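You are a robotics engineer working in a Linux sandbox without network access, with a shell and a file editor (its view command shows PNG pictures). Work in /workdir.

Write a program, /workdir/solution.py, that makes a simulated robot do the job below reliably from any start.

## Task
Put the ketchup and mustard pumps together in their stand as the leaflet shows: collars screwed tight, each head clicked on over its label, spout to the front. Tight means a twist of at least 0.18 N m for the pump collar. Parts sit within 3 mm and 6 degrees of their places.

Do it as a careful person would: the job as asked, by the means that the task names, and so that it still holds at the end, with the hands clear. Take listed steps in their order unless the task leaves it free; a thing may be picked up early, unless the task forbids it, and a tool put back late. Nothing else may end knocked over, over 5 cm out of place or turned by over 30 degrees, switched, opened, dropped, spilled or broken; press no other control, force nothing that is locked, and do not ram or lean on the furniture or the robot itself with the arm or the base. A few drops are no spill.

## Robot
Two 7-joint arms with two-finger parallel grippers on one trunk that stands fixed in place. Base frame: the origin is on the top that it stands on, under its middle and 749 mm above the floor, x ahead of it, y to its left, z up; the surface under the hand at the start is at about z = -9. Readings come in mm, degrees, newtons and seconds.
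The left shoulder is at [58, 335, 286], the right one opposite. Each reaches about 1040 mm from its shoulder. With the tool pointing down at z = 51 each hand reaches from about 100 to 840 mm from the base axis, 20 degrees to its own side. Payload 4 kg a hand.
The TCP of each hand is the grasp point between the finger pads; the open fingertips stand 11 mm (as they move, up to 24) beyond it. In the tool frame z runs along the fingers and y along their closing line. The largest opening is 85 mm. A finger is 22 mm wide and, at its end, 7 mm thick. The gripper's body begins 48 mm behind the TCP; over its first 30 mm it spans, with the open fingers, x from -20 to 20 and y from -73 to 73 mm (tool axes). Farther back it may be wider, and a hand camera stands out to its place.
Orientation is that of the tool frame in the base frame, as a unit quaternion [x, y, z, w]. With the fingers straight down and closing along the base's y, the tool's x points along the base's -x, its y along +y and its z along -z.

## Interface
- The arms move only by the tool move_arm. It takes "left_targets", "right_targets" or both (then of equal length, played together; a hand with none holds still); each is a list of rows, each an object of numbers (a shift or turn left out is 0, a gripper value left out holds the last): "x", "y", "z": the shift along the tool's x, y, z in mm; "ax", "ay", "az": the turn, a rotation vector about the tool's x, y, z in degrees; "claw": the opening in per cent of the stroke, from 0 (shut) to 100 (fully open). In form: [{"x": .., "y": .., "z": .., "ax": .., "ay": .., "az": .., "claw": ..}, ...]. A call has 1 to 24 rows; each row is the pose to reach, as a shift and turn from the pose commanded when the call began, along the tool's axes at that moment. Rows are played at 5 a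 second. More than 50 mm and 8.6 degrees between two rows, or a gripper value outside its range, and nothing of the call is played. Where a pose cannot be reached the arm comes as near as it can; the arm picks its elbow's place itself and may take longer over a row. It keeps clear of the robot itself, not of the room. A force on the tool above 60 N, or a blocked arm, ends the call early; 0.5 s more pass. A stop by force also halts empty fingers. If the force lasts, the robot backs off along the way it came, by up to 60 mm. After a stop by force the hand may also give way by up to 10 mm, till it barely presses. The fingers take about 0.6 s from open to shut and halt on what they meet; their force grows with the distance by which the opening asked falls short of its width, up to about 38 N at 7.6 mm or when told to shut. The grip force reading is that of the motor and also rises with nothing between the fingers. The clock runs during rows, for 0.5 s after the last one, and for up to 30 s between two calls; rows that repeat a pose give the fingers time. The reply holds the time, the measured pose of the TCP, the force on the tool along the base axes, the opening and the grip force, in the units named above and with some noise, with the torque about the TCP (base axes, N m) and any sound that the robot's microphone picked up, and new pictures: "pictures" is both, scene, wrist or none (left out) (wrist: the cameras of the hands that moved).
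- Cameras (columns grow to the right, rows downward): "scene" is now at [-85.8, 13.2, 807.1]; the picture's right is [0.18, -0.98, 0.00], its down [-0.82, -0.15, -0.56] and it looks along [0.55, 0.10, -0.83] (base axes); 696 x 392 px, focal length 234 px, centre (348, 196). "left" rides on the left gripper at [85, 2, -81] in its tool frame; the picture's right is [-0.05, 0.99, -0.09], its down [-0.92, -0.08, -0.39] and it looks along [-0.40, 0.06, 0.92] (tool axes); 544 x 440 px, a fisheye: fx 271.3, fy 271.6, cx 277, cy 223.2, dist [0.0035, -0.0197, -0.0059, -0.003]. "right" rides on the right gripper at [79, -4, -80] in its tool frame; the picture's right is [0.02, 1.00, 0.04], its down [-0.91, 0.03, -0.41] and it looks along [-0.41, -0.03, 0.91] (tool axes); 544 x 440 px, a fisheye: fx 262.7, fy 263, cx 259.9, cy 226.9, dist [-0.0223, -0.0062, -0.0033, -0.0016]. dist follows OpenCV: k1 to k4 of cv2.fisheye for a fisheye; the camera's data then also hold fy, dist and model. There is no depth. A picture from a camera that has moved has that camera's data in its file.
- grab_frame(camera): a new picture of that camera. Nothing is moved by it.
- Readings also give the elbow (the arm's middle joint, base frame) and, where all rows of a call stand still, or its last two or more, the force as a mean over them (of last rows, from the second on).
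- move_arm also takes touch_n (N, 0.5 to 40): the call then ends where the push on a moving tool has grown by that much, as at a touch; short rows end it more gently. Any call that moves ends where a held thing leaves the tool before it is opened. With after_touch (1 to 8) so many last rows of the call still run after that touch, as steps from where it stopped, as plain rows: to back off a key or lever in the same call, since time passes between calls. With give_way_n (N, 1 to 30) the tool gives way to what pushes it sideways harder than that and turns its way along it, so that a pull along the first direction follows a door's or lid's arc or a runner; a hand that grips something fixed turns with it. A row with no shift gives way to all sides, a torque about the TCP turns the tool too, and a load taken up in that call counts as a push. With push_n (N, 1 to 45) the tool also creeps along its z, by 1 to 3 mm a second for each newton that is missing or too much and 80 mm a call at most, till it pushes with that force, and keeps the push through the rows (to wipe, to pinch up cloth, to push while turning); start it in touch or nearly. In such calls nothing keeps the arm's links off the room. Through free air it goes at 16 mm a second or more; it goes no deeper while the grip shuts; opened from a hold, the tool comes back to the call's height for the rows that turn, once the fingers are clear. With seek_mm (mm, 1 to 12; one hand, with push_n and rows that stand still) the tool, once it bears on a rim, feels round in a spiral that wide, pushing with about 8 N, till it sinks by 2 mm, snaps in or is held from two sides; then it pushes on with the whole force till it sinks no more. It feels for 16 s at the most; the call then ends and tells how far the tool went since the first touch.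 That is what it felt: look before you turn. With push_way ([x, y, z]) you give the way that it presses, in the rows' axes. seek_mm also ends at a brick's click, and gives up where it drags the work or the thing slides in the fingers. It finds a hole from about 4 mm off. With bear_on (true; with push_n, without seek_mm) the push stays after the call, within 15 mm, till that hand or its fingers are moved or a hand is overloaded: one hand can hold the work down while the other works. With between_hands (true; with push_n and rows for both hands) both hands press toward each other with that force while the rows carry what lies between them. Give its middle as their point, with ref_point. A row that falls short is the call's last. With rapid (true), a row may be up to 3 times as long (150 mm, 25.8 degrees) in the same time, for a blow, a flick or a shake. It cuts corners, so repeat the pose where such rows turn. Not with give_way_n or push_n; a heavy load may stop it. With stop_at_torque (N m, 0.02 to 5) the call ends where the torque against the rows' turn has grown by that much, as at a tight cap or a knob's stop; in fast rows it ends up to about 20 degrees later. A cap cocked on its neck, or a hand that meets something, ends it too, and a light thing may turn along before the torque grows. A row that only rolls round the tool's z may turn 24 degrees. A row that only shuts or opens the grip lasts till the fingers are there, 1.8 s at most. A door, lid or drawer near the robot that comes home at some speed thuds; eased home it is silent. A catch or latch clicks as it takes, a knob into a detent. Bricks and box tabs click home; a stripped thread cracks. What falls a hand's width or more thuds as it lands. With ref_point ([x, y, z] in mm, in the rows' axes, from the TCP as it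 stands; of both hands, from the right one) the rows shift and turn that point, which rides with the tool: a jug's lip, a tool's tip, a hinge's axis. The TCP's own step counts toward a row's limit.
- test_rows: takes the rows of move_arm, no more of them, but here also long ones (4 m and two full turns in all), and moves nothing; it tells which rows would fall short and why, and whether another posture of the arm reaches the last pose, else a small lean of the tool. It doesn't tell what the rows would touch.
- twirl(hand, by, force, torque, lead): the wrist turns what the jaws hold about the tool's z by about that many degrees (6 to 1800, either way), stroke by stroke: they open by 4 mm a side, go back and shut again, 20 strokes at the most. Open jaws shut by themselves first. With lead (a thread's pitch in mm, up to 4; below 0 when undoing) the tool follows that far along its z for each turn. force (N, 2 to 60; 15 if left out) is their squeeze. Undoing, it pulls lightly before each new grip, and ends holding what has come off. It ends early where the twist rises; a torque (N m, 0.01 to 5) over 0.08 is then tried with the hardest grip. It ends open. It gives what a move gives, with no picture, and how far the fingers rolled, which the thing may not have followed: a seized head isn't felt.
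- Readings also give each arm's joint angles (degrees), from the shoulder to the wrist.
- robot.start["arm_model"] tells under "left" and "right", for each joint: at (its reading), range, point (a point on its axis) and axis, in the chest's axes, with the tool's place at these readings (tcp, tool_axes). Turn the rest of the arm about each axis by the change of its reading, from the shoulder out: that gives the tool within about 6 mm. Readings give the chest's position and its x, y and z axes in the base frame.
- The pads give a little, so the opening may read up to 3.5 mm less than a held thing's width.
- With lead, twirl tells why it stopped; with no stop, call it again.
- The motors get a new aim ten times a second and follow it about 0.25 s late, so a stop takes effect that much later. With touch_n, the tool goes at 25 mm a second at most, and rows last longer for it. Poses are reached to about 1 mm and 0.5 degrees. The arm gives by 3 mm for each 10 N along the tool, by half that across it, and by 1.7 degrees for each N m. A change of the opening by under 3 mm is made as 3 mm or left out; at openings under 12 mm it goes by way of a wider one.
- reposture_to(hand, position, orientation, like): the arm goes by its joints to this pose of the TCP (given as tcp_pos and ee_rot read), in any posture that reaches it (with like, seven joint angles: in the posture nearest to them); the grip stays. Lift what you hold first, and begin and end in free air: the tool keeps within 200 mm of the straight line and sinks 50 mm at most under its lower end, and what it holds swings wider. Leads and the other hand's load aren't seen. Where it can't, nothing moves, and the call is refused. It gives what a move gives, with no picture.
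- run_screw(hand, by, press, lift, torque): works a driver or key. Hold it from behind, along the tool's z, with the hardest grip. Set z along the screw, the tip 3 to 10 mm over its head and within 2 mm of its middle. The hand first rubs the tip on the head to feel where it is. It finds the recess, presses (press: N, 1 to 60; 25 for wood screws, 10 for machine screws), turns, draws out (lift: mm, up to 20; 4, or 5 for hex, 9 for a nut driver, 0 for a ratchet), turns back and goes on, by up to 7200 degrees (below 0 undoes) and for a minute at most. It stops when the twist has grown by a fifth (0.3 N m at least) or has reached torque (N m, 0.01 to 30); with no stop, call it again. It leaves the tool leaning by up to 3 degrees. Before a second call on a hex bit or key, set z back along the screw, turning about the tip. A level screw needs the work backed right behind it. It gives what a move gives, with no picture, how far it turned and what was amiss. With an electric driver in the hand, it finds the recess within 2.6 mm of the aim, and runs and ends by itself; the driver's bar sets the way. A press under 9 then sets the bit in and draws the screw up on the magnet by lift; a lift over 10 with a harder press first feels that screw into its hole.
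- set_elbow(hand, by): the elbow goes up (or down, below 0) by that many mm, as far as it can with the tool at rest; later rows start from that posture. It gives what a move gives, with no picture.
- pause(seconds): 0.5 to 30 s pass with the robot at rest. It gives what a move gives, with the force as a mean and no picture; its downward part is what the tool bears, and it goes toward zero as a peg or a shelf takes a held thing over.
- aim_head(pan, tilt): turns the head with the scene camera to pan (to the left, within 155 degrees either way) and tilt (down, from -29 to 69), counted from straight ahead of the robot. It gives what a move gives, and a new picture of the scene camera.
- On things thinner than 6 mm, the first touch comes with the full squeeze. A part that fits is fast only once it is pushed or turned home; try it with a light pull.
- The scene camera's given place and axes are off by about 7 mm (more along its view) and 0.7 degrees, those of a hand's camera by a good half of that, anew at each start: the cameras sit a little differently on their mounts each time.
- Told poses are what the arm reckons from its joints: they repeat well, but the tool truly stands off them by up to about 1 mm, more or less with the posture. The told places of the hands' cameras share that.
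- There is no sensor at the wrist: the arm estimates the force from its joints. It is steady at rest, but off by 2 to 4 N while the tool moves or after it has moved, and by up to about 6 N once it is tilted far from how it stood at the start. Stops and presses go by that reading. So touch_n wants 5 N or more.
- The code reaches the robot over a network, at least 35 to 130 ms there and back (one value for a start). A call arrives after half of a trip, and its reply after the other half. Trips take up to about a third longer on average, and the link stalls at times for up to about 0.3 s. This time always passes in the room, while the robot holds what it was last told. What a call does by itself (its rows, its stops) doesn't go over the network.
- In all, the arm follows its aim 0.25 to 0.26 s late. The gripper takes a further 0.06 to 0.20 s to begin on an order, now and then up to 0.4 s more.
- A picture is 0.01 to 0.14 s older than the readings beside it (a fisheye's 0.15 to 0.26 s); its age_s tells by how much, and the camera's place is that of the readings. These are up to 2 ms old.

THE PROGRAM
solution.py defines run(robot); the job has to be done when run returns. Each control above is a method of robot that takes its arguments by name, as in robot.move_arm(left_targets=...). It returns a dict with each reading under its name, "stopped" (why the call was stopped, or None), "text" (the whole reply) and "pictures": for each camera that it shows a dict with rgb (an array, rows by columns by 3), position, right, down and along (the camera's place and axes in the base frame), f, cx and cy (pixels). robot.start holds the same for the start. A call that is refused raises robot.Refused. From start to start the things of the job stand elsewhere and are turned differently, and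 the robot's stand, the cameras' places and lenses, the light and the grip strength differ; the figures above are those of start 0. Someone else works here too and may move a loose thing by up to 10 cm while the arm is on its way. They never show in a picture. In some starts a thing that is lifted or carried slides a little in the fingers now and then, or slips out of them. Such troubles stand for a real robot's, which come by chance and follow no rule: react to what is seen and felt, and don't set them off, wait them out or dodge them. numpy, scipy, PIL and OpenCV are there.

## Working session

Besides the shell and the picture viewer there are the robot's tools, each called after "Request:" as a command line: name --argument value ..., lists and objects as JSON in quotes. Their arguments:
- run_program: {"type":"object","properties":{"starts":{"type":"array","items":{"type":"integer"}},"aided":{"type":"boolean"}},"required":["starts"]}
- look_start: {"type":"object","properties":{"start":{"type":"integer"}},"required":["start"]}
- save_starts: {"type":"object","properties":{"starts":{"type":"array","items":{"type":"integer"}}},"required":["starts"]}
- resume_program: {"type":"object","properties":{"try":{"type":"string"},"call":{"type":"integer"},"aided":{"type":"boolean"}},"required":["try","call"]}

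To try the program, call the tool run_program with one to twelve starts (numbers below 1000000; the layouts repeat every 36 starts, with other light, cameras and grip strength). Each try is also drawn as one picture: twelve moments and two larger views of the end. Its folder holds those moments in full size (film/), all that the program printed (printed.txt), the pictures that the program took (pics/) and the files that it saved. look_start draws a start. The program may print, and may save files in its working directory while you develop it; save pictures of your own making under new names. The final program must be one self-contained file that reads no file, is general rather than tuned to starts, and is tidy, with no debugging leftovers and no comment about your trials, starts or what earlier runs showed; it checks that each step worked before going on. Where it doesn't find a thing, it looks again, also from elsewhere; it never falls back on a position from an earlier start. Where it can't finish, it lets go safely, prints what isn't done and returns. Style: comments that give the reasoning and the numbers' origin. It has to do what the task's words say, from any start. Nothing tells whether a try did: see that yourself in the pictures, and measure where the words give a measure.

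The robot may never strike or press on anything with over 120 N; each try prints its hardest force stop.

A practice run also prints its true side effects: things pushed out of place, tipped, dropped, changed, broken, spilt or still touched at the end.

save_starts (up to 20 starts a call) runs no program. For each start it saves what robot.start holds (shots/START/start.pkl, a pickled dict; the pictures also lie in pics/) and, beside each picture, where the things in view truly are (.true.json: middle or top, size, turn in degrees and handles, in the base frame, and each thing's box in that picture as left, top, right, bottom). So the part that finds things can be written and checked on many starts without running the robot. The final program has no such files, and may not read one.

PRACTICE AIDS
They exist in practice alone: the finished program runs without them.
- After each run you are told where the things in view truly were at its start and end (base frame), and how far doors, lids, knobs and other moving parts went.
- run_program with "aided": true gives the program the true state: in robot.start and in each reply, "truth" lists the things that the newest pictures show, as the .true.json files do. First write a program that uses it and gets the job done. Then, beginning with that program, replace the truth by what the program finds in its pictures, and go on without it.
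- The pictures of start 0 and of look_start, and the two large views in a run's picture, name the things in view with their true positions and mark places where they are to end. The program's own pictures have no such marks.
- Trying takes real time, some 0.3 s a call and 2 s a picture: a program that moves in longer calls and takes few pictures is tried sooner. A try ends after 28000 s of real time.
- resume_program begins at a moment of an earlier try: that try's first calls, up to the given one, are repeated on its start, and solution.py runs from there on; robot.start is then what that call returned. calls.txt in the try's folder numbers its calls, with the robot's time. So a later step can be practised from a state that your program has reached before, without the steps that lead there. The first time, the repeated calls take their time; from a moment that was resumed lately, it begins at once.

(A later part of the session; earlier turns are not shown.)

```bash
cd /workdir && cat src/70_job.py
```

```text
# ---------------------------------------------------------------- the job

# Where each hand looks from: azimuth (outward) and distance of the wrist from the shoulder, roll, lean. Every
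# spot in reach is in several views, and the mixed rolls and leans lay open how the camera sits on the hand.
SURVEY = [(28, 470, 70, 8), (38, 540, 15, 0), (20, 600, 0, -5), (-2, 610, -10, -15), (-20, 610, 25, -12),
          (-38, 610, 0, -10), (-42, 470, -70, 8), (-52, 340, -90, 0), (-42, 290, -15, 0), (-12, 300, 0, 0),
          (5, 440, -85, 0), (-12, 560, 0, 15), (-18, 420, 85, 0)]

# Where to try next, along and across the hand, when a part meets a rim. The camera judges "along" less well.
PROBES = [(0, 0), (0, 0), (-1.6, 0), (1.6, 0), (0, 1.6), (0, -1.6), (-3.2, 0), (3.2, 0), (-4.8, 0), (4.8, 0)]

TWIST = 0.3             # N m; 0.18 is asked for, and the arm only estimates its torque
THREAD_PITCH = 2        # mm
THREAD_LENGTH = 6       # mm; a collar is tight after about three turns
SETBACKS_IN_A_ROW = 10  # then the step is given up


class Job:
    def __init__(self, robot):
        self.robot, self.scene = robot, Scene()
        left, right = self.arms = Arm(robot, "left"), Arm(robot, "right")
        self.planners = {left: Planner(self.scene, left, right), right: Planner(self.scene, right, left)}
        self.arm = left         # the arm at work; the other one rests
        self.plan = None        # what it is about
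        self.held = None        # the part in its hand as last measured, in the tool's frame
        self.settled = None     # its pose there when it was gripped, or after its last slide
        self.failed = []        # grips that went wrong, as (arm, tool pose)
        self.screwed = collections.Counter()    # how far each collar has been turned
        self.clicked = {}       # whether each head has been heard to snap on
        self.fast = []          # collars that are tight and heads that are pressed home

    @property
    def planner(self):
        return self.planners[self.arm]

    @property
    def in_hand(self):
        return [self.held.at(self.arm.tool @ self.held.pose)] if self.held else []

    # Getting about

    def work_with(self, arm):
        if arm is not self.arm:
            self.arm.rest()
            self.arm = arm
        elif arm.twisted:
            arm.rise()

    def travel(self, goals, opening=None):
        """Takes the hand to the first of some poses to which there is a way, and tells which that was.

        An empty hand gets its opening on the way. A way that was just wide enough when it was planned may be
        a little narrower once things are measured from near.
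        """
        for margin, goal in itertools.product((25, 10), goals):
            if legs := self.planner.way(self.arm.tool, goal, opening or self.arm.opening, self.held, margin):
                break
        else:
            raise Trouble(f"there is no clear way for the {self.arm.side} arm")
        for number, leg in enumerate(legs):
            if number == 1 or norm(leg[-1].pos - leg[0].pos) > 3:
                self.arm.follow(leg, 32 if self.held else 42, opening if number == 1 else None)
        return goal

    # Looking

    def survey(self, shift):
        views = []
        for arm in self.arms:
            self.work_with(arm)
            arm.rise()
            for azimuth, radius, roll, lean in SURVEY:
                wrist = arm.polar(arm.sign * (azimuth + shift), radius, 0, hand_down(arm.sign * roll, lean))
                arm.follow(arm.arc(arm.tool, (wrist @ Pose(arm.hand * UP)).at_height(SAFE_HEIGHT)), opening=STROKE)
                views.append(arm.look())
        return views

    def get_to_know_the_table(self):
        """Finds out how the cameras sit and where all things are. What one survey misses, more are made for."""
        scene, views = self.scene, []
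        for arm in self.arms:
            arm.rest()
        for shift in (0, 8, -4):
            views += self.survey(shift)
            matches = matched_rays(views)
            errors = calibrate(views, *matches)
            for arm in self.arms:
                own = [view for view in views if view.side == arm.side]
                arm.camera_error, arm.white = errors[arm.side], white_of(own)
                for view in own:
                    arm.corrected(view)
            if scene.stand or scene.find_stand(views):
                scene.find_leaflet(crossings(views, *matches))
                scene.find_parts(views)
                if not any(map(scene.missing, PARTS)):
                    break
        if not scene.stand:
            raise Trouble("the stand with its labels is nowhere to be seen")
        scene.find_trays(views)

    def look_round(self, spot):
        """Four views round a spot, to find out where the things near it are now."""
        arm = min(self.arms, key=lambda arm: norm((spot - arm.shoulder)[:2]) - 150 * (arm is self.arm))
        self.work_with(arm)
        arm.rise()
        out, views = (spot - arm.shoulder)[:2], []
        radius, azimuth = np.clip(norm(out), 400, 620), arm.sign * np.clip(arm.sign * heading(out), -42, 35)
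        for farther, aside in ((-100, -90), (-100, 90), (50, 110), (50, -110)):
            pose = arm.polar(azimuth + np.degrees(aside / radius), radius + farther, SAFE_HEIGHT, hand_down(0))
            arm.follow(arm.arc(arm.tool, pose), opening=STROKE)
            views.append(arm.look())
        self.scene.take_stock(views)

    def measure(self, things, views, shift, angle):
        if not self.scene.track(things, views, shift, angle, self.in_hand):
            raise Trouble(f"the {things[0].kind.name} is not where it should be")

    def check_neighbours(self, part, views):
        """Someone may have moved what stood round the part, maybe into the hand's way."""
        for other in self.scene.loose:
            if other is not part and norm(other.middle - part.middle) < 190:
                note("neighbour", other.kind.name, round(s, 2)) if (s := self.scene.support(other, views)) < .6 else None  # DEBUG
                if self.scene.support(other, views) < GONE:
                    raise Trouble(f"a {other.kind.name} beside the {part.kind.name} has moved")

    def check_hold(self, view):
        """Sees how the part lies in the fingers. It may have slid down, or even swung between the pads;
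        each is believed only if it fits clearly better than the simpler account."""
        part = self.held.at(view.tool @ self.settled)
        if abs(self.arm.opening - self.plan.grip.width) > 4.5:
            raise Trouble(f"the {part.kind.name} has slipped")
        pads, turns = Pose(view.tool.outer(15 * UP), about_z(heading(view.tool.rot[:, 1]) - 90)), part.kind.symmetry > 0
        fits = [fit(part, [view], [], (along, 1, down), (0.3, swing, spin * turns), frame=pads)
                for along, down, swing, spin in ((0.6, 0.6, 0.6, 0.7), (0.6, 5, 0.6, 0.7), (3, 5, 6, 3))]
        account = np.argmax([support - doubt * CLEARLY_BETTER for (_, support), doubt in zip(fits, (0, 1, 2.5))])
        compare(f"held {account} {np.array([f[1] for f in fits]).round(2).tolist()} foot moved {view.tool.inner(fits[account][0].pose.pos) - self.settled.pos}", fits[account][0])  # DEBUG
        self.held = part.at(view.tool.inverse() @ fits[account][0].pose)
        if account:
            self.settled = self.held.pose

    def measure_seat(self, kind, bay, views):
        """Where a part belongs, going by what it sits on. Measured with the camera that also measures the
        part, so that the errors of that camera and its arm drop out."""
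        scene, pump = self.scene, self.scene.pumps[bay]
        self.measure([scene.stand, *scene.built], views, (1.2, 1.2, 0), 0.7)
        seat = scene.seat(kind, bay)
        if kind is JAR:
            return seat
        # A pump has a millimetre or two of play in its bay, and each of its parts a little more.
        base = next(part for part in pump if part.kind is STEP_OF[kind].base)
        scene.track(pump, views, (0.6, 0.6, 0), 0.8, self.in_hand, free=False)
        scene.track([base], views, (0.5, 0.5, 0), 0, self.in_hand, free=False)
        rot = about_z(wrap(base.pose.yaw - seat.yaw, 180) * (kind is LID)) @ seat.rot
        return Pose(base.outer(base.kind.height * UP), rot).at_height(seat.pos[2])

    # Handling one part

    def take(self, part, grip):
        """Comes down on a part, measuring it twice on the way, grips it and lifts it a little."""
        arm, views = self.arm, []

        def over(rise):
            return (part.pose @ grip.tool).shifted(rise * UP)

        self.failed.append((arm, over(0)))
        depth = part.skin[:, 2].max() - over(0).outer(hand_cloud(round(grip.width)))[:, 2].min()
        self.travel([over(max(depth + 100, self.scene.floor + 175 - over(0).pos[2]))], grip.opening)
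        for rise in (depth + 16, depth + 6):
            views.append(arm.look())
            self.measure([part], views[-1:], (2, 2, 0), 2)
            self.measure([part], views, (1, 1, 0.5), 1.2)
            self.check_neighbours(part, views[-1:])
            arm.plumb(over(rise))
        # A thin thing that lies flat needs the fingertips closer to the table than the camera can judge.
        thin = part.fallen and depth > np.ptp(part.skin[:, 2]) - 4
        if arm.is_held_up(over(-3 * thin), 1.5 if thin else 4):
            if arm.tool.pos[2] > over(2.5 + 2 * thin).pos[2]:
                raise Trouble(f"the fingers met something on their way to the {part.kind.name}")
            arm.plumb(arm.tool.shifted(UP))
        if thin:
            part.pose = part.pose.shifted((arm.tool.pos - over(0).pos) * UP)
        # The fingers centre the part between them; along and across the pads it stays where it stood.
        stray = arm.tool.inner(over(0).pos) * (1, 0, 1)
        arm.set_opening(0)
        if not max(grip.width - 4.5, 0.5) < arm.opening < grip.width + 4.5:
            arm.set_opening(grip.opening)
            raise Trouble(f"the fingers missed the {part.kind.name}")
        self.failed.pop()
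        self.scene.loose.remove(part)
        self.settled = grip.tool.inverse().shifted(stray)
        self.held = part.at(self.settled)
        arm.plumb(arm.tool.shifted(FIRST_LIFT * UP), 12)    # gently out of a socket or off a peg

    def set_in(self, part, bay):
        """Lowers the held part into its seat, and tries beside it if it meets a rim. Gives the seat."""
        arm, kind, step = self.arm, part.kind, STEP_OF[part.kind]
        yaws = {over: yaw for _, yaw, over in self.planner.settings(part, self.plan.grip, bay)}
        turned = Pose(rot=about_z(yaws[self.travel(yaws)]))

        def aim(probe):
            view = arm.look()
            self.check_hold(view)
            return (self.measure_seat(kind, bay, [view]) @ turned).shifted(about_z(arm.tool.yaw) @ (*probe, 0))

        def over(rise):
            return seat.shifted(rise * UP) @ self.held.pose.inverse()

        seat, entry = aim((0, 0)), part.scale * (step.entry - step.home)
        arm.plumb(over(entry + 12))
        for probe in PROBES:
            seat = aim(probe)
            let_go = self.planner.let_go_height(part, self.held.pose.inverse(), self.plan.grip)
            arm.plumb(over(entry + 5))
            # Short rows where it may meet something: a stop comes a good row late, at 3 N for each mm.
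            for rise, row in ((entry - 5, 1.5), (step.slack + 3, 5), (-5, 1.5)):
                rise = max(rise, let_go) if let_go else rise
                bears = over(rise + 1).pos[2] < arm.tool.pos[2] and arm.is_held_up(over(rise), row)
                if bears:
                    break
            # A head is a tight fit and may stick early; lifted then, it would take the whole pump along.
            short = (arm.press([16]) if kind in HEADS else arm.tool.pos[2]) - over(let_go).pos[2]
            note("set in", kind.name, probe, "short %.1f let_go %.1f" % (short, let_go), bears)  # DEBUG
            if kind is PLUNGER and not bears and not arm.feel(over(-15), 1.5):
                self.scene.pumps[bay].pop()
                raise Trouble("the plunger finds no spring in the barrel")
            if short < step.slack:
                return seat
            arm.plumb(arm.tool.at_height(over(entry + 12).pos[2]))
            # What stood on a rim when it was gripped wedges the pads apart: by 1.2 mm at some 3 degrees.
            if probe != PROBES[0] and arm.opening > self.plan.grip.width + 1.2:
                raise Trouble(f"the {kind.name} sits askew in the fingers")
        raise Trouble(f"the {kind.name} stops {short:.0f} mm over its seat")

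    def handiest(self, options):
        """Of some ways to put a part down, those from which it can be built in, or else best be turned further."""
        def effort(option):
            return option[0].pose.tilt / 5 + min((plan.cost for plan in self.shifts(option[:1])), default=np.inf)

        ready = itertools.islice((option for option in options if self.plans(option[:1])), 3)
        return list(ready) or sorted(options[:20], key=effort)

    def put_aside(self):
        """Puts the held part down, if need be where it was taken from. Tells where."""
        _, _, as_taken, grip, _ = self.plan
        options = [*self.planner.put_downs(self.held, grip), (as_taken, as_taken.pose @ grip.tool)]
        overs = {tool.shifted(130 * UP): (part, tool) for part, tool in self.handiest(options) + options}
        for _ in range(3):
            part, tool = overs[self.travel(overs)]
            note("PUT ASIDE", part.kind.name, part.middle, "tilt", round(part.pose.tilt), "lean", round(180 - tool.tilt))  # DEBUG
            if not self.arm.is_held_up(tool.shifted(12 * UP), 5):
                self.arm.feel(tool.shifted(-8 * UP), 1.5)
                break
            overs = {over: option for over, option in overs.items() if norm(option[1].pos - tool.pos) > 80}
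        self.arm.set_opening(grip.opening)
        return part.middle

    def let_go(self, grip):
        """Opens the hand and lifts it off. Gives two views of what it held."""
        arm, views = self.arm, []
        arm.set_opening(grip.opening)
        self.held, start = None, arm.tool
        for rise in (50, 110):
            arm.plumb(start.shifted(rise * UP))
            views.append(arm.look())
        return views

    def build_in(self, plan):
        _, arm, part, grip, bay = self.plan = plan
        note("PLAN", part.kind.name, arm.side, bay and bay.name, "cost %.1f lean %.0f/%.0f width %.0f open %.0f" % (plan.cost, 180 - (part.pose @ grip.tool).tilt, 180 - grip.tool.tilt, grip.width, grip.opening))  # DEBUG
        self.work_with(arm)
        self.take(part, grip)
        if not bay:
            raise Trouble(f"the {part.kind.name} lay so that it has to be put down and gripped anew")
        arm.heard = ""
        part.pose = seat = self.set_in(part, bay)
        if part.kind in HEADS and "snap" not in arm.heard:
            arm.press([22, 27, 32, 37, 42])     # as hard as the pads hold: short of its catch, the spout may tip it off
        views = self.let_go(grip)
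        if part.kind is not SPRING:     # which drops out of sight; the plunger will feel it
            self.measure([part], views, (1.2, 1.2, 2), 2)
            note("SEATED", part.kind.name, part.pose.pos - seat.pos, "angle %.1f" % part.pose.angle_to(seat))  # DEBUG
        if part.kind in HEADS:
            self.clicked[part.kind] = "snap" in arm.heard
        elif part.pose.pos[2] < seat.pos[2] + SEATED:
            part.pose = part.pose.at_height(seat.pos[2])
        else:
            self.scene.loose.append(part)
            raise Trouble(f"the {part.kind.name} hangs over its seat")
        self.scene.pumps[bay].append(part)

    # Making fast

    def come_over(self, part, grip, yaws):
        """Brings the hand that reaches it best over a part in the stand. Gives the pose for the grip.

        yaws: how the grip may be turned round the part.
        """
        def cost(choice):
            arm, tool = choice
            room = self.planners[arm].room(tool.shifted(7 * UP), grip.opening, but=[part])
            return self.planners[arm].strain(tool) + squeeze_cost(room) - (arm is self.arm)

        tools = [Pose(part.pose.pos, about_z(part.pose.yaw + yaw)) @ grip.tool for yaw in yaws]
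        arm, tool = min(itertools.product(self.arms, tools), key=cost)
        self.work_with(arm)
        self.travel([tool.shifted(70 * UP)], grip.opening)
        before = part.pose
        self.measure([part], [arm.look()], (1, 1, 0), 1)
        return Pose(tool.pos + part.pose.pos - before.pos, about_z(part.pose.yaw - before.yaw) @ tool.rot)

    def screw_tight(self, collar):
        grip = grip_at_top(collar, (0, 0), collar.scale * STEP_OF[COLLAR].width, 0, 0, 5)
        tool = self.come_over(collar, grip, range(0, 360, 15))
        self.arm.plumb(tool.shifted(22 * UP))
        self.arm.feel(tool, 4)
        stopped, full_turns = None, 360 * THREAD_LENGTH / THREAD_PITCH
        for _ in range(3):
            if not stopped:
                reply = self.arm.twirl(by=720, force=20, torque=TWIST, lead=THREAD_PITCH)
                self.screwed[collar] += reply.get("fingers rolled", 0)
                stopped = reply["stopped"]
        note("rolled", self.screwed[collar], stopped)  # DEBUG
        tight = "torque asked" in (stopped or "")
        if tight and self.screwed[collar] < full_turns / 2:     # cocked on the thread: back off, to begin anew
            self.arm.twirl(by=-max(self.screwed.pop(collar), 90), force=40, lead=-THREAD_PITCH)
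            tight, stopped = False, "it binds too early"
        views = self.let_go(grip)
        if not tight:
            raise Trouble(f"the collar isn't tight: {stopped or 'it keeps turning'}")
        collar.pose = collar.pose.shifted(-THREAD_LENGTH * collar.scale * UP)
        self.fast.append(collar)
        # The last chance to see the plunger's tip well: a held head will hide it.
        pump = next(pump for pump in self.scene.pumps.values() if collar in pump)
        self.measure(pump, views, (1, 1, 0), 1)
        for part in pump[-2:]:
            self.scene.track([part], views, (0.7, 0.7, 0), 0, [], free=False)

    def press_home(self, head):
        """Presses on a head's top with the flat fingertips. That levels it, and unlike the pads they can't slide."""
        grip = Grip(head, Pose(head.scale * head.kind.height * UP, hand_down(0)), 12, 0)
        tool = self.come_over(head, grip, (0, 30, -30, 180, 150, -150))
        arm, home = self.arm, self.scene.seat(head.kind, head.kind).pos[2]
        arm.heard = ""
        arm.plumb(tool.shifted(15 * UP))
        arm.feel(tool.shifted(-10 * UP), 1.5)
        short = arm.press([20, 28] if self.clicked.get(head.kind) else [20, 28, 36, 45, 45]) - grip.tool.pos[2] - home
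        self.clicked[head.kind] = self.clicked.get(head.kind) or "snap" in arm.heard
        note("press_home", "%.1f" % short, self.clicked[head.kind], arm.heard)  # DEBUG
        views = self.let_go(grip)
        # The catch takes with a jump of 5 mm, so a head that is low enough is on even if it went unheard.
        if short > (SEATED if self.clicked[head.kind] else 2):
            raise Trouble(f"the {head.kind.name} stays {short:.0f} mm short of clicking on")
        head.pose = Pose(head.pose.pos, about_z(head.pose.yaw)).at_height(home)
        self.fast.append(head)
        self.measure([head], views, (1.2, 1.2, 0.5), 1.5)

    def turn_to_front(self, head):
        """A head turns freely with its plunger."""
        grip = grip_at_top(head, (0, 0), head.scale * STEP_OF[head.kind].width, 0, 0, 7)
        tool = self.come_over(head, grip, (0, 180))
        self.arm.plumb(tool.shifted(25 * UP))
        self.arm.feel(tool, 4)
        self.arm.set_opening(0)
        self.arm.follow([Pose(tool.pos, about_z(self.scene.stand.pose.yaw - head.pose.yaw) @ tool.rot)])
        head.pose = Pose(head.pose.pos, self.scene.stand.pose.rot)
        self.measure([head], self.let_go(grip), (1, 1, 0), 2)

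    # The whole

    def plans(self, parts):
        """The best plan for each of some parts and each bay that needs it next."""
        plans = []
        for part, (bay, kind) in itertools.product(parts, self.scene.next_kinds().items()):
            best = None
            for arm in sorted(self.arms, key=lambda arm: norm(arm.shoulder - part.middle)) if part.kind is kind else []:
                best = self.planners[arm].best_plan(part, bay, self.failed, best.cost - 0.3 if best else 40) or best
            plans += [best] if best else []
        return plans

    def shifts(self, parts):
        """For parts that can't be built in as they lie: each arm's best plan to pick them up."""
        return [plan for part in parts for planner in self.planners.values()
                if (plan := planner.best_shift(part, self.failed, 60))]

    def choose(self):
        """The next move. With two bays open, the parts are shared out so that both moves are easy."""
        scene, kinds = self.scene, self.scene.next_kinds().values()
        on_stand = [part for part in scene.loose if scene.stand.is_under(part.middle)]    # in the way, so first
        parts = on_stand or [part for part in scene.loose if part.kind in kinds]
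        plans = self.plans(parts) or self.shifts(parts)

        def cost_in_all(plan):
            rest = [other.cost for other in plans if other.part is not plan.part and other.bay is not plan.bay]
            return 1.1 * plan.cost + min(rest, default=50) + 0.4 * (plan.arm is not self.arm)

        if not plans:
            raise Trouble(f"no {' or '.join({kind.name for kind in kinds})} is in sight and in reach")
        return min(plans, key=cost_in_all)

    def to_do(self):
        """What is left, in the leaflet's order: for each thing its wording and how it is done."""
        scene = self.scene
        if not scene.stand:
            return [("finding the stand, and all after it", self.get_to_know_the_table)]
        left = []
        for number, step in enumerate(STEPS):
            for bay, pump in sorted(scene.pumps.items(), key=lambda item: -len(item[1])):
                name = f"{bay.name.split()[0]} pump's {step.kinds[0].name.split()[-1]}"
                part = pump[number] if number < len(pump) else None
                if not part:
                    left.append((f"building in the {name}", lambda: self.build_in(self.choose())))
                elif part.kind is COLLAR and part not in self.fast:
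                    left.append((f"screwing down the {name}", functools.partial(self.screw_tight, part)))
                elif part.kind in HEADS and part not in self.fast:
                    left.append((f"clicking on the {name}", functools.partial(self.press_home, part)))
                elif part.kind in HEADS and abs(wrap(part.pose.yaw - scene.stand.pose.yaw)) > 3.5:   # of the 6 allowed
                    left.append((f"turning the {name} to the front", functools.partial(self.turn_to_front, part)))
        return left

    def free_the_hand(self):
        """Gives the places where the part that was held may be now."""
        spots = [part.middle for part in self.in_hand]
        if self.held:
            self.arm.set_opening(0)
            if self.arm.opening > 0.5:
                spots.append(self.put_aside())
            elif self.held.kind is SPRING:  # lost right over a barrel, it is in there, or the plunger will tell
                for bay in self.scene.next_kinds():
                    if norm((spots[0] - (seat := self.scene.seat(SPRING, bay)).pos)[:2]) < 6:
                        self.scene.pumps[bay].append(self.held.at(seat))
            self.held = None
        return spots

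    def recover(self, setbacks):
        """After a setback: finds out where things are now, near the hand at first, then all over the table."""
        for spot in self.free_the_hand()[::-1] or [self.arm.tool.pos]:
            self.look_round(spot)
        if any(map(self.scene.missing, PARTS)) or setbacks % 3 == 0:
            self.scene.take_stock(self.survey(3 * (setbacks % 4)))

    def do(self):
        setbacks = 0
        while self.to_do() and setbacks < SETBACKS_IN_A_ROW:
            try:
                if setbacks and self.scene.stand:
                    self.recover(setbacks)
                self.to_do()[0][1]()
                setbacks = 0
            except (Trouble, self.robot.Refused) as trouble:
                print(f"Setback: {trouble}.")
                note("SETBACK", trouble)  # DEBUG
                setbacks += 1
        try:
            self.free_the_hand()
            self.arm.rest()
        except (Trouble, self.robot.Refused) as trouble:
            print(f"The {self.arm.side} hand can't be put to rest: {trouble}.")
        left = [wording for wording, _ in self.to_do()]
        print(f"Not done: {'; '.join(left)}." if left else "Both pumps are put together.")


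def run(robot):
    Job(robot).do()
```

```bash
cd /workdir && cat src/60_plan.py
```

```text
# ---------------------------------------------------------------- planning grips and ways

# The robot's own parts that stand on the table, with some room round them.
MAST = Thing(Kind("mast", [tube(124, -20, 900)]), Pose(), 1)
ARM_FOOT = Kind("arm's foot", [tube(104, -20, 345)])
RESTING_ARM = Kind("resting arm", [Prism(Outline(460, 116, 55, at=(175, 0)), 280, 900),
                                   Prism(Outline(220, 180, 80, at=(430, 0)), 300, 900)])

FIRST_LIFT = 32     # mm; out of the deepest socket
OVERLOOK = 60       # mm over a goal from which the camera sees it past the fingers and what they hold
MOST_LEAN = 60      # of the hand; beyond that, the wrist comes too near the table
LEANS = sorted(range(-56, 57, 8), key=abs)

Plan = collections.namedtuple("Plan", "cost arm part grip bay")


class Grip:
    """A way to hold a part: the tool's pose in its frame, its width between the pads, the opening to come with."""

    def __init__(self, part, tips, width, gap):
        """tips: the tool's axes and the place midway between the fingertips, in the part's frame."""
        self.width, self.opening = width, width + 2 * gap
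        # At a fallen part, the fingertips have to stay off what it lies on.
        corners = (part.pose @ tips).outer([(x, side * (self.opening / 2 + 7), 0)
                                            for x in (-11, 11) for side in (-1, 1)])
        self.lift = max(part.skin[:, 2].min() + 1.5 - corners[:, 2].min(), 0) if part.fallen else 0
        self.tool = tips.shifted(self.lift * UP @ part.pose.rot) @ Pose(-finger_reach(width) * UP)


def grip_at_top(part, spot, width, yaw, lean, gap):
    # A leaning pad reaches deepest with a corner, 11 mm off its middle. Its middle line crosses the part's
    # axis a little behind the tip, so that it still bears on a good length.
    depth, angle = part.scale * STEP_OF[part.kind].depth + 6 * part.fallen, np.radians(abs(lean))
    behind = min(depth / 2, 8)
    below_top = depth - behind * np.cos(angle) - 11 * np.sin(angle)
    crossing = part.scale * np.array([*spot, part.kind.height]) - below_top * UP
    return Grip(part, Pose(crossing, hand_down(yaw, lean)) @ Pose(behind * UP), width, gap)


def grips(part, lean):
    """The ways to hold a part for building it in, at a given lean to its axis, each with a cost for being awkward.

    A fallen part needs no others: a hand that leans by 45 degrees to take it leans as much when the part is upright.
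    """
    width = part.scale * STEP_OF[part.kind].width
    if part.kind is JAR:    # across its width, else by a wall
        holds = [((x, 0), width, yaw, abs(x) / 20) for x in (0, -22, 22) for yaw in (0, 180)]
        holds += [((0, y), 3, yaw, 4) for y in (-27, 27) for yaw in (0, 180)]
        holds += [((x, 0), 3, yaw, 5) for x in (-57.5, 57.5) for yaw in (90, 270)]
    elif part.kind in HEADS:    # the spout has to pass between the fingers, best toward the camera
        holds = [((0, 0), width, yaw + off, abs(off) / 30 + yaw / 360)
                 for yaw in (0, 180) for off in range(-39, 40, 13)]
    else:
        holds = [((0, 0), width, yaw, 0) for yaw in range(0, 360, 15)]
    return [(cost + (gap < 7) + abs(lean) / 16, grip_at_top(part, spot, width, yaw, lean, gap))
            for spot, width, yaw, cost in holds for gap in (7, 4.5)]


def shifting_grips(part):
    """More ways to hold a head or a fallen rod, good enough to move and turn it.

    Near the table the hand can swing only so far between taking and putting down. So a head is
    righted in stages: by its hub from its top onto its rim, by its flat faces onto its hub's
    edge, and from there upright by its spout.
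    """
    holds = []  # where the pads' middle line crosses the part, its width there, and the tool's axes
    if part.kind in HEADS and part.pose.tilt > 135:     # a leaning pad's corner goes 13 deeper; the hub is 12 long
        holds = [((0, 0, z), 23.5, about_x(180) @ hand_down(yaw, lean))
                 for z in (-2.5, -4) for yaw in range(0, 360, 18) for lean in LEANS]
    elif part.kind in HEADS:
        places = [((0, 0, 13.75), 27.5, roll) for roll in (90, 270)]
        places += [((x, 0, 19), 10, roll) for x in (34, 55) for roll in range(0, 360, 9)]
        holds = [(spot, width, about_x(roll) @ hand_down(yaw, lean))
                 for spot, width, roll in places for yaw in (0, 180) for lean in (0, -20, 20)]
    elif part.fallen and not part.kind.symmetry:
        holds = [((0, 0, z), 2 * prism.outline.radius, hand_down(yaw, lean + more))
                 for z in part.kind.height * np.linspace(0.07, 0.93, 7)
                 for prism in part.kind.prisms if prism.bottom < z < prism.top
                 for yaw, lean in ((0, 90), (180, -90)) for more in range(-40, 41, 20)]
    choices = []
    for (spot, width, rot), gap in itertools.product(holds, (7, 3)):
        grip = Grip(part, Pose(part.scale * np.array(spot), rot) @ Pose(7 * UP), part.scale * width, gap)
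        # The tips should go 7 past the middle. A round thing that they barely pass is squeezed out like a pip.
        choices.append(((gap < 7) + grip.lift ** 2 / 2 + norm(part.outer(spot) - part.middle) / 20, grip))
    return choices


@functools.lru_cache(None)
def hand_cloud(opening):
    """The hand's surface, thinned to one point in each 5 mm cell; the outermost, which lie lowest, are kept."""
    points = np.vstack(hand_pieces(opening))
    points = points[np.argsort(-abs(points[:, :2]).sum(1) - points[:, 2])]
    return points[np.unique(np.rint(points / 5), axis=0, return_index=True)[1]]


def height_of_hand(pose, opening):
    """How low the hand comes behind its pads; they alone may touch the table."""
    cloud = hand_cloud(round(opening))
    return pose.outer(cloud[cloud[:, 2] < -15])[:, 2].min()


def least_tilt(part, grip):
    """How near to upright a part can be put down with a grip, the hand 10 mm clear of the table."""
    for rest in RESTS[part.kind]:
        tool = rest @ grip.tool
        if tool.lean < MOST_LEAN - 5 and height_of_hand(tool, grip.opening) > 10:
            return rest.tilt
    return part.pose.tilt


def clearance(points, obstacles, enough):
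    """The least distance between points and obstacles, as far as it is under enough."""
    low, high = points.min(0), points.max(0)
    for thing in obstacles:
        middle, extent = thing.middle, thing.extent + max(enough, 0)
        if norm(np.clip(middle, low, high) - middle) < extent:
            near = points[((points - middle) ** 2).sum(1) < extent ** 2]
            enough = thing.distance(near).min(initial=enough)
    return enough


def squeeze_cost(room):
    """Nothing for 9 mm of room or more; under 1.5 mm, which is how well things are measured, it won't do."""
    return max(9 - room, 0) ** 2 / 7 if room > 1.5 else np.inf


class Planner:
    """Chooses grips and ways for one arm."""

    def __init__(self, scene, arm, other):
        self.scene, self.arm = scene, arm
        foot = Pose(other.shoulder, about_z(other.sign * REST_AZIMUTH)).at_height(0)
        self.robot_parts = [MAST, Thing(ARM_FOOT, foot, 1), Thing(RESTING_ARM, foot, 1)]
        self.own_foot = Thing(ARM_FOOT, Pose(arm.shoulder).at_height(0), 1)

    def room(self, pose, opening, held=None, but=(), enough=9):
        """How far the hand, what it holds (given in the tool's frame) and the arm's links stay off everything."""
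        obstacles, cloud = self.scene.things(*but) + self.robot_parts, hand_cloud(round(opening))
        over_table = height_of_hand(pose, opening) - self.scene.floor - TRAY_FLOOR
        if held:
            cloud = np.vstack([cloud, held.skin])
        # The links are 46 mm in radius, and the elbow may stray from where it is reckoned.
        return min(over_table, clearance(pose.outer(cloud), obstacles + [self.own_foot], enough),
                   clearance(self.arm.links(pose), obstacles, enough + 56) - 56)

    def strain(self, pose):
        """The cost of working at a pose: a wrist rolled far, a wrist or elbow so straight that small moves
        spin it, or a hand that crosses the table's middle by over 250 mm and crowds the resting arm."""
        if not self.arm.reaches([pose, pose.shifted(20 * UP)]):
            return np.inf
        twist, bend, roll = abs(self.arm.posture(pose)[4:])
        stretch, across = norm(self.arm.wrist(pose)), -self.arm.sign * pose.pos[1]
        return (roll / 150 + (max(roll, twist, 125) - 125) / 8 + max(20 - bend, 0) / 5 + max(stretch - 715, 0) / 7
                + max(across - 250, 0) / 20)

    def way(self, start, end, opening, held=None, margin=25):
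        """Up, across and down: three paths, the middle one above any loose part and clear of all by the margin."""
        hang = 25 if not held else max(25, end.pos[2] - end.outer(held.skin)[:, 2].min())
        heights = np.arange(max(start.pos[2], end.pos[2], self.scene.floor + 145 + hang), 480, 30)
        for straighten, z in itertools.product((False, True), heights):
            corners = [start.at_height(z), end.at_height(z)]
            if straighten:  # a hand that leans far may not get round with its wrist
                corners[1:1] = [Pose(corner.pos, hand_down(corner.yaw)) for corner in corners]
            across = [pose for a, b in zip(corners, corners[1:]) for pose in self.arm.arc(a, b)]
            down = self.arm.arc(corners[-1], end)
            if self.arm.reaches(across + down) and all(self.room(pose, opening, held, enough=margin + 1) > margin
                                                       for pose in across):
                return self.arm.arc(start, corners[0]), across, down
        return None

    @staticmethod
    def let_go_height(part, tool, grip):
        """How far above its seat the fingers have to let go of a part. tool: their pose in the part's frame."""
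        step = STEP_OF[part.kind]
        lowest = tool.outer(hand_cloud(round(grip.width)))[:, 2].min()
        return max(part.scale * (step.ledge - step.home) + 2 - lowest, 0)

    def settings(self, part, grip, bay):
        """The ways to set a gripped part in, the best first: cost, its turn in the seat, the tool's pose over it."""
        step, found = STEP_OF[part.kind], []
        entry, let_go = part.scale * (step.entry - step.home), self.let_go_height(part, grip.tool, grip)
        for yaw in range(0, 360, part.kind.symmetry or 30):
            tool = self.scene.seat(part.kind, bay) @ Pose(rot=about_z(yaw)) @ grip.tool
            cost = max(self.strain(tool.shifted(rise * UP)) for rise in (let_go, entry))
            if cost < np.inf:
                cost += squeeze_cost(self.room(tool.shifted((let_go + 7) * UP), grip.opening))
                found.append((cost, yaw, tool.shifted((entry + OVERLOOK) * UP)))
        return sorted((setting for setting in found if setting[0] < np.inf), key=lambda setting: setting[0])

    def pickups(self, part, choices, failed, limit, but=()):
        """Those of some grips, with their costs, that can be taken where the part is. failed: tool poses to shun."""
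        for cost, grip in choices:
            tool = part.pose @ grip.tool
            slope = np.degrees(np.arcsin(abs(tool.rot[2, 1]) - 1e-9))    # of the closing line
            if tool.lean < MOST_LEAN:
                failures = sum(arm is self.arm and norm(tool.pos - pose.pos) < 25 and tool.angle_to(pose) < 25
                               for arm, pose in failed)
                cost += tool.lean / 16 + slope / 3 + self.strain(tool) + 6 * failures
                if cost < limit() and part.distance(tool.outer(hand_cloud(round(grip.opening)))).min() > 1:
                    cost += squeeze_cost(self.room(tool, grip.opening, but=(part, *but)))
                    if cost < limit():
                        yield cost, grip

    def best_plan(self, part, bay, failed, limit):
        """The cheapest plan to bring a part to a bay, if one costs less than limit."""
        best = None
        for lean in LEANS:
            choices = grips(part, lean) if abs(lean) / 8 < limit and not (part.fallen and part.kind in HEADS) else []
            choices.sort(key=lambda choice: choice[0] + self.strain(part.pose @ choice[1].tool))
            for cost, grip in self.pickups(part, choices, failed, lambda: limit):
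                held, raised = part.at(grip.tool.inverse()), (part.pose @ grip.tool).shifted(FIRST_LIFT * UP)
                for more, _, over in self.settings(part, grip, bay)[:3]:
                    if cost + more < limit and self.way(raised, over, grip.width, held):
                        limit = cost + more
                        best = Plan(limit, self.arm, part, grip, bay)
        return best

    def best_shift(self, part, failed, limit):
        """The cheapest way just to pick a part up, as a plan without a bay. Best is a grip that can right it."""
        best, choices = None, shifting_grips(part) or [choice for lean in LEANS for choice in grips(part, lean)]
        if part.kind in HEADS:
            choices = [(cost + least_tilt(part, grip) / 5, grip) for cost, grip in choices]
        for limit, grip in self.pickups(part, choices, failed, lambda: limit):
            best = Plan(limit, self.arm, part, grip, None)
        return best

    def put_downs(self, held, grip):
        """Where a held part can be put down, upright first: the part as it would rest there, and the tool's pose."""
        places = self.scene.free_places()
        for rest in RESTS[held.kind]:
            found = []
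            for place, yaw in itertools.product(places, range(0, 360, 30)):
                part = self.scene.resting(held.kind, rest, Pose(place, about_z(yaw)))
                part.pose = part.pose.shifted((place - part.skin.mean(0)) * (1, 1, 0))
                tool = part.pose @ held.pose.inverse()
                if tool.lean < MOST_LEAN and (cost := self.strain(tool)) < np.inf:
                    room = self.room(tool, grip.opening, held, enough=20)
                    found.append((cost + squeeze_cost(room) + (20 - room) / 10, part, tool))
            yield from (entry[1:] for entry in sorted(found, key=lambda entry: entry[0])[:30] if entry[0] < np.inf)
```

```bash
cd /workdir && cat src/40_scene.py
```

```text
# ---------------------------------------------------------------- what is known about the table

# Grades of support. A real thing has 0.7 to 1.2, a look-alike under 0.55, an empty place about 0.15.
CLEARLY_THERE, CREDIBLE, STILL_THERE, GONE = 0.85, 0.62, 0.5, 0.3
CLEARLY_BETTER = 0.12
SEATED = 4.5    # mm; the cameras judge heights to 2, and a part that hangs on a rim stands 6 too high or more


class Scene:
    """The stand, the loose parts, the parts that are built in, and what else is in the way."""

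    def __init__(self):
        self.stand = None
        self.pumps = {}     # for each kind of head: the parts built in over its label so far
        self.bays = {}      # for each kind of head: its bay's outline in the stand
        self.loose, self.trays, self.sockets, self.leaflet = [], [], [], []

    @property
    def floor(self):
        return self.stand.pose.pos[2]

    @property
    def built(self):
        return [part for parts in self.pumps.values() for part in parts]

    def things(self, *but):
        everything = [self.stand, *self.built, *self.loose, *self.trays, *self.sockets, *self.leaflet]
        return [thing for thing in everything if thing and thing not in but]

    def solid_things(self, *but):
        """The things in which no other part can stand."""
        return self.things(*self.trays, *self.sockets, *but)

    def missing(self, kind):
        return PARTS[kind] - sum(thing.kind is kind for thing in self.things())

    def seat(self, kind, bay):
        """Where a part belongs, if all were true to the drawing."""
        return Pose(self.stand.outer(lifted(self.bays[bay].at, STEP_OF[kind].home)), self.stand.pose.rot)

    def next_kinds(self):
        """For the bays that the leaflet's present step isn't done for: the kind of part that they need."""
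        done = min(map(len, self.pumps.values()))
        return {bay: bay if step.kinds is HEADS else step.kinds[0]
                for bay, pump in self.pumps.items() if len(pump) == done for step in STEPS[done:done + 1]}

    def views_of(self, thing, views):
        """The six nearest views that show most of the thing, hidden by nothing but what it sits in."""
        others = [other for other in self.things(thing) if other.distance(thing.skin).min() > 3]

        def is_clear(view):
            shown = view.shows(view.pixels(thing.edges(view.camera.pos, others)[0]))
            return shown.sum() > 0.6 * len(thing.edges(view.camera.pos, [])[0])

        near = [view for view in views if norm(view.camera.pos - thing.middle) < 600]   # beyond, a pixel is over 2 mm
        near.sort(key=lambda view: norm(view.camera.pos - thing.middle))
        return list(itertools.islice(filter(is_clear, near), 6))

    def credible(self, guesses, views, rivals, rise=2.0, size=0, askew=0):
        """Those guesses that hold up in two views or more and stand in no rival, fitted, the best first."""
        known, fits, found = self.things(), [], []
        for guess in guesses:
            showing = self.views_of(guess, views)
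            if len(showing) >= 2:
                level = fit(guess, showing, known, (2, 2, rise), 3 * guess.turning, size)
                fits.append(level)
                if askew and level[1] < CLEARLY_THERE:  # it may rest on a rim or another part
                    tilted = fit(guess.at(guess.pose.shifted(4 * UP)), showing, known, (3, 3, 4), (askew, askew, 4))[0]
                    tilted, support = fit(tilted, showing, known, (1, 1, 2), (askew / 2, askew / 2, 1))
                    fits.append((tilted, support - CLEARLY_BETTER))
        note("credible", guesses and guesses[0].kind.name, [(t.middle.round(), round(t.pose.tilt), round(s, 2)) for t, s in fits if s > .5])  # DEBUG
        for thing, support in sorted(fits, key=lambda pair: pair[0].fallen * CLEARLY_BETTER / 2 - pair[1]):
            apart = (other.distance(thing.skin).min() > -2 and norm(other.middle - thing.middle) > 15
                     for other in rivals + found)
            if support > CREDIBLE and all(apart):
                found.append(thing)
        return found

    def search(self, sample, views, count, but=()):
        eyes = np.array([view.camera.pos[:2] for view in views])
        sample = sample.at(sample.pose.shifted(sample.middle * (-1, -1, 0)))
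        return likely_places(sample, views, self.solid_things(*but), eyes.min(0) - 250, eyes.max(0) + 250, count)

    def find_stand(self, views):
        """The stand gives the table's height (to begin with, that of the robot's own foot) and the things' size."""
        for stand in self.credible(self.search(Thing(STAND, Pose(-5 * UP), 1), views, 4), views, [], rise=4, size=3):
            stand = fit(stand, self.views_of(stand, views), [], (1, 1, 2), (0, 0, 1), 1)[0]
            if self.read_labels(stand, views):
                return True
        return False

    def read_labels(self, stand, views):
        """Takes the stand over, with x to its front, if one long face clearly has a yellow and a red label."""
        label = np.stack(np.meshgrid(71, np.linspace(-36, 36, 13), np.linspace(16, 44, 6)), -1)[:, 0]
        readings = []
        for half_turn, bays in itertools.product((0, 180), (BAYS, BAYS[::-1])):
            turned = stand.at(stand.pose @ Pose(rot=about_z(half_turn)))
            facing = [view for view in views if turned.inner(view.camera.pos)[0] > 130]
            matches = []
            for head, bay in zip(HEADS, bays):
                pixels = [view.pixels(turned.outer(label + lifted(bay.at, 0))) for view in facing]
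                matches.append(max([0] + [(head.tone(view.colours(spots)) * view.shows(spots)).mean()
                                          for view, spots in zip(facing, pixels)]))
            readings.append((np.prod(matches), turned, dict(zip(HEADS, bays))))
        second, best = sorted(readings, key=lambda reading: reading[0])[-2:]
        note("labels", [round(r[0], 3) for r in readings], stand.scale)  # DEBUG
        if best[0] > 2 * second[0] + 0.03:
            _, self.stand, self.bays = best
            self.pumps = {head: [] for head in HEADS}
        return self.stand is not None

    def find_leaflet(self, points):
        """The leaflet is the one large sloping face with print on it. It is kept as a flight of steps that holds it."""
        points = points[(points[:, 2] > self.floor + 25) & (points[:, 2] < self.floor + 280)]
        dice, face = np.random.default_rng(0), points[:0]
        for a, b, c in points[dice.integers(len(points), size=(300, 3))] if len(points) else []:
            normal = unit(np.cross(b - a, c - a))
            on_it = points[(abs((points - a) @ normal) < 3) & (norm(points - (a + b + c) / 3) < 260)]
            if 0.25 < abs(normal[2]) < 0.7 and len(on_it) > len(face):
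                face = on_it
        if len(face) < 30:
            return
        normal = np.linalg.svd(face - face.mean(0), full_matrices=False)[2][2]
        normal *= np.sign(normal[2])
        slope = norm(normal[:2]) / normal[2]
        frame = Pose(face.mean(0), about_z(heading(normal))).at_height(self.floor)
        left, right = np.percentile(frame.inner(face)[:, 1], [99, 1])
        foot = frame @ Pose([(face[:, 2].mean() - self.floor) / slope, (left + right) / 2, 0])
        # It is up to 420 wide, 195 deep and 270 tall, with 25 blank at each side.
        # What wasn't seen of it may lie at either end.
        width = 420 + max(370 - (left - right), 0)
        steps = [Prism(Outline(200 - z / slope, width, at=(-95 - z / slope / 2, 0)), z, z + 30)
                 for z in range(0, 270, 30)]
        self.leaflet = [Thing(Kind("leaflet", steps), foot, 1)]

    def resting(self, kind, rest, place):
        """A part that rests in one of its ways at a place, which is a level pose."""
        return Thing(kind, place @ Pose(self.stand.scale * rest.pos, rest.rot), self.stand.scale)

    def find_parts(self, views):
        """Looks for every part that isn't accounted for: first for all that stand level, then for any others."""
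        place = Pose((self.floor + TRAY_FLOOR / 2) * UP)
        for askew, kind in itertools.product((0, 10), PARTS):
            if self.missing(kind):
                # A head looks much the same whichever way it lies, so all its ways are tried at once.
                rests = RESTS[kind] if askew or kind in HEADS else RESTS[kind][:1]
                count = 10 if kind.radius < 15 else 5   # thin things have more look-alikes
                guesses = [guess for rest in rests
                           for guess in self.search(self.resting(kind, rest, place), views, count)]
                found = self.credible(guesses, views, self.solid_things(), 2 if len(rests) == 1 else 4, askew=askew)
                self.loose += found[:self.missing(kind)]

    def find_trays(self, views):
        """Rims and sockets are in the fingers' way. A filled socket is hard to spot, so each part's foot is tried."""
        tray = self.resting(TRAY, Pose(), Pose(self.floor * UP))
        self.trays += self.credible(self.search(tray, views, 3), views, self.trays, rise=1)
        for guest, kind in SOCKETS.items():
            sample = self.resting(kind, Pose(TRAY_FLOOR * UP), tray.pose)
            filled = [sample.at(sample.pose.shifted(part.pose.pos * (1, 1, 0)))
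                      for part in self.loose if part.kind is guest]
            self.sockets += self.credible(self.search(sample, views, 8) + filled, views, self.sockets, rise=1)

    def free_places(self):
        """Up to eight level places with much room round them. Between the things there is surely table."""
        corners = np.vstack([thing.skin[:, :2] for thing in self.things()]).astype(np.float32)
        hull, lines = cv2.convexHull(corners), map(np.arange, corners.min(0), corners.max(0), (15, 15))
        grid = np.array([(*xy, self.floor) for xy in itertools.product(*lines)
                         if cv2.pointPolygonTest(hull, xy, True) > 30])
        room = np.min([thing.distance(grid + 8 * UP) for thing in self.things()], 0)
        places = []
        while len(places) < 8 and room.max() > 25:
            spot = grid[room.argmax()]
            on_tray = any(tray.is_under(spot) for tray in self.trays)
            places.append(spot + TRAY_FLOOR * on_tray * UP)
            room[norm(grid - spot) < 90] = 0
        return places

    def track(self, things, views, shift, angle, in_hand, free=True):
        """Moves things, as one body, to where the views show them. Tells whether they are still near where they were.

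        Things that aren't free, but held in place by others, are moved only on the strength of a clear view.
        """
        first, *riders = things
        others, angle = self.things(*things) + in_hand, angle * first.turning
        fitted, support = fit(first, views, others, shift, angle, riders=riders)
        if free and support < CLEARLY_THERE:    # a long thing that was moved lengthwise still fits in part
            farther = fit(first, views, others, np.multiply(shift, (4, 4, 1)), angle * (1, 1, 3), riders=riders)
            if farther[1] > max(support + CLEARLY_BETTER, CREDIBLE):
                fitted, support = farther
        compare(f"x{len(things)} {support:.2f} moved {fitted.middle - first.middle}", fitted)  # DEBUG
        if support < (STILL_THERE if free else CLEARLY_THERE):
            return False
        move_together(things, fitted.pose)
        return True

    def support(self, thing, views):
        """How well a thing still shows where it was; 1 if the views can't tell."""
        clear = self.views_of(thing, views)
        if len(clear) < min(len(views), 2):
            return 1
        return fit(thing, clear, self.things(thing), (1, 1, 0.5), (0, 0, 0.5))[1]

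    def find_stand_again(self, views):
        """For a stand that was pushed aside with all in it; that won't have turned its front to the back."""
        load, fits = [self.stand, *self.built], []
        for guess in self.search(self.stand.at(Pose(self.floor * UP)), views, 5, but=load):
            yaw = self.stand.pose.yaw + wrap(guess.pose.yaw - self.stand.pose.yaw, 180)
            stand, *riders = copies = [thing.at(thing.pose) for thing in load]
            move_together(copies, Pose(guess.pose.pos, about_z(yaw)))
            near = sorted(views, key=lambda view: norm(view.camera.pos - stand.middle))[:4]
            fits.append(fit(stand, near, self.things(*load), (3, 3, 0), (0, 0, 3), riders=riders))
        stand, support = max(fits, key=lambda pair: pair[1], default=(None, 0))
        if support > CREDIBLE:
            move_together(load, stand.pose)

    def take_stock(self, views):
        """Forgets what these views no longer show in its place, and looks for all that is missing."""
        for bay, pump in self.pumps.items():    # measuring begins anew from the drawing, lest errors add up
            for part in pump:
                part.pose = Pose(self.seat(part.kind, bay).pos, part.pose.rot).at_height(part.pose.pos[2])
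        clear = self.views_of(self.stand, views)
        if clear and not self.track([self.stand, *self.built], clear, (3, 3, 0), 2, []):
            self.find_stand_again(views)
        for things, least in ((self.loose, CREDIBLE), (self.trays, STILL_THERE), (self.sockets, GONE)):
            # A table's edge can pass for a fallen part, so a doubtful one has to win the search again.
            things[:] = [thing for thing in things
                         if self.support(thing, views) > (CLEARLY_THERE if thing.fallen else least)]
        for bay, kind in self.next_kinds().items():     # what left the hand over its seat may well be in it
            if self.missing(kind) and kind is not SPRING:
                seated = Thing(kind, self.seat(kind, bay), self.stand.scale)
                self.pumps[bay] += [part for part in self.credible([seated], views, [])
                                    if norm(part.pose.pos - seated.pose.pos) < SEATED + 5 * (kind in HEADS)]
        self.find_parts(views)
        self.find_trays(views)
```

```bash
cd /workdir && cat tools/hb.sh; cat dev/flip.py; for s in 180 182 207; do echo "== $s"; tools/hb.sh 028_start$s 40 | grep -v credible | cut -c1-200 | head -30; done
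```

```text
#!/bin/bash
# hb.sh run_start : brief of head handling
grep -E "^[0-9]+ |DROP |PLAN|SETBACK|head x1|PUT|credible .*head" /workdir/runs/$1/log.txt | awk '/^[0-9]/{n=$1;next}{print n,$0}' | sed -n '/DROP/,$p' | sed 's/  */ /g' | grep -v -E 'head \[\]$|lay so that' | awk '{k=(/head x1 [0-9]/)?1:0; if(k){last=$0}else{if(last)print last; last=""; print}}' | sed -E 's/moved \[[^]]*\] //; s/(mustard|ketchup) head//g; s/[()]//g; s/\. *,/,/g; s/\.\]/]/g;s/, +/,/g' | cut -c1-${3:-125} | head -${2:-40}
# harness: only drops heads and rights them again
STEPS[:]=STEPS[-1:]
_build=Job.build_in; _D=dict(n=0)
def _flipping(self,plan):
    if not plan.bay: return _build(self,plan)
    rng=_D.setdefault('rng',np.random.default_rng(int(self.robot.start['pictures']['scene']['rgb'].sum())))
    _,arm,part,grip,bay=self.plan=plan; _D['n']+=1
    note('RIGHTED',part.kind.name); compare('x1 righted',part)
    if _D['n']>3 or _S['n']>700: self.to_do=lambda:[]; return
    self.work_with(arm); self.take(part,grip); arm.plumb(arm.tool.shifted(25*UP))
    axis=self.in_hand[0].pose.rot[:,0]
    arm.follow([arm.eased(Pose(arm.tool.pos,turn(axis*rng.choice([-1,1])*rng.uniform(25,45))@arm.tool.rot))]); note('DROP head')
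    arm.set_opening(grip.opening+10); arm.plumb(arm.tool.shifted(30*UP))
    self.recover(1)
Job.build_in=_flipping
_nk=Scene.next_kinds
def _one(self):
    k=_nk(self); h=HEADS[int(abs(self.stand.scale)*1e5)%2]; return {h:h} if k else {}
Scene.next_kinds=_one
SETBACKS_IN_A_ROW=6
== 180
110 DROP head
128 SETBACK no  is in sight and in reach
140 SETBACK no  is in sight and in reach
152 SETBACK no  is in sight and in reach
249 SETBACK no  is in sight and in reach
261 SETBACK no  is in sight and in reach
273 SETBACK no  is in sight and in reach
== 182
111 DROP head
212 SETBACK no  is in sight and in reach
224 SETBACK no  is in sight and in reach
236 SETBACK no  is in sight and in reach
333 SETBACK no  is in sight and in reach
430 SETBACK no  is in sight and in reach
442 SETBACK no  is in sight and in reach
== 207
110 DROP head
129 PLAN  right None cost 24.6 lean 42/140 width 23 open 29
137  x1 1.00 err [-0.4 0.4 0. ] yaw -1.4 tilt 171.8/173
150 PUT ASIDE  [342. 354. 7.7] tilt 90 lean 55
186 PLAN  left None cost 14.6 lean 10/90 width 27 open 41
196  x1 0.94 err [-0.4 -1.9 -4.8] yaw 87.3 tilt 90.3/90
209 PUT ASIDE  [703.3 125.3 6.8] tilt 66 lean 25
321 SETBACK no  is in sight and in reach
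415 SETBACK no  is in sight and in reach
515 SETBACK no  is in sight and in reach
609 SETBACK no  is in sight and in reach
```

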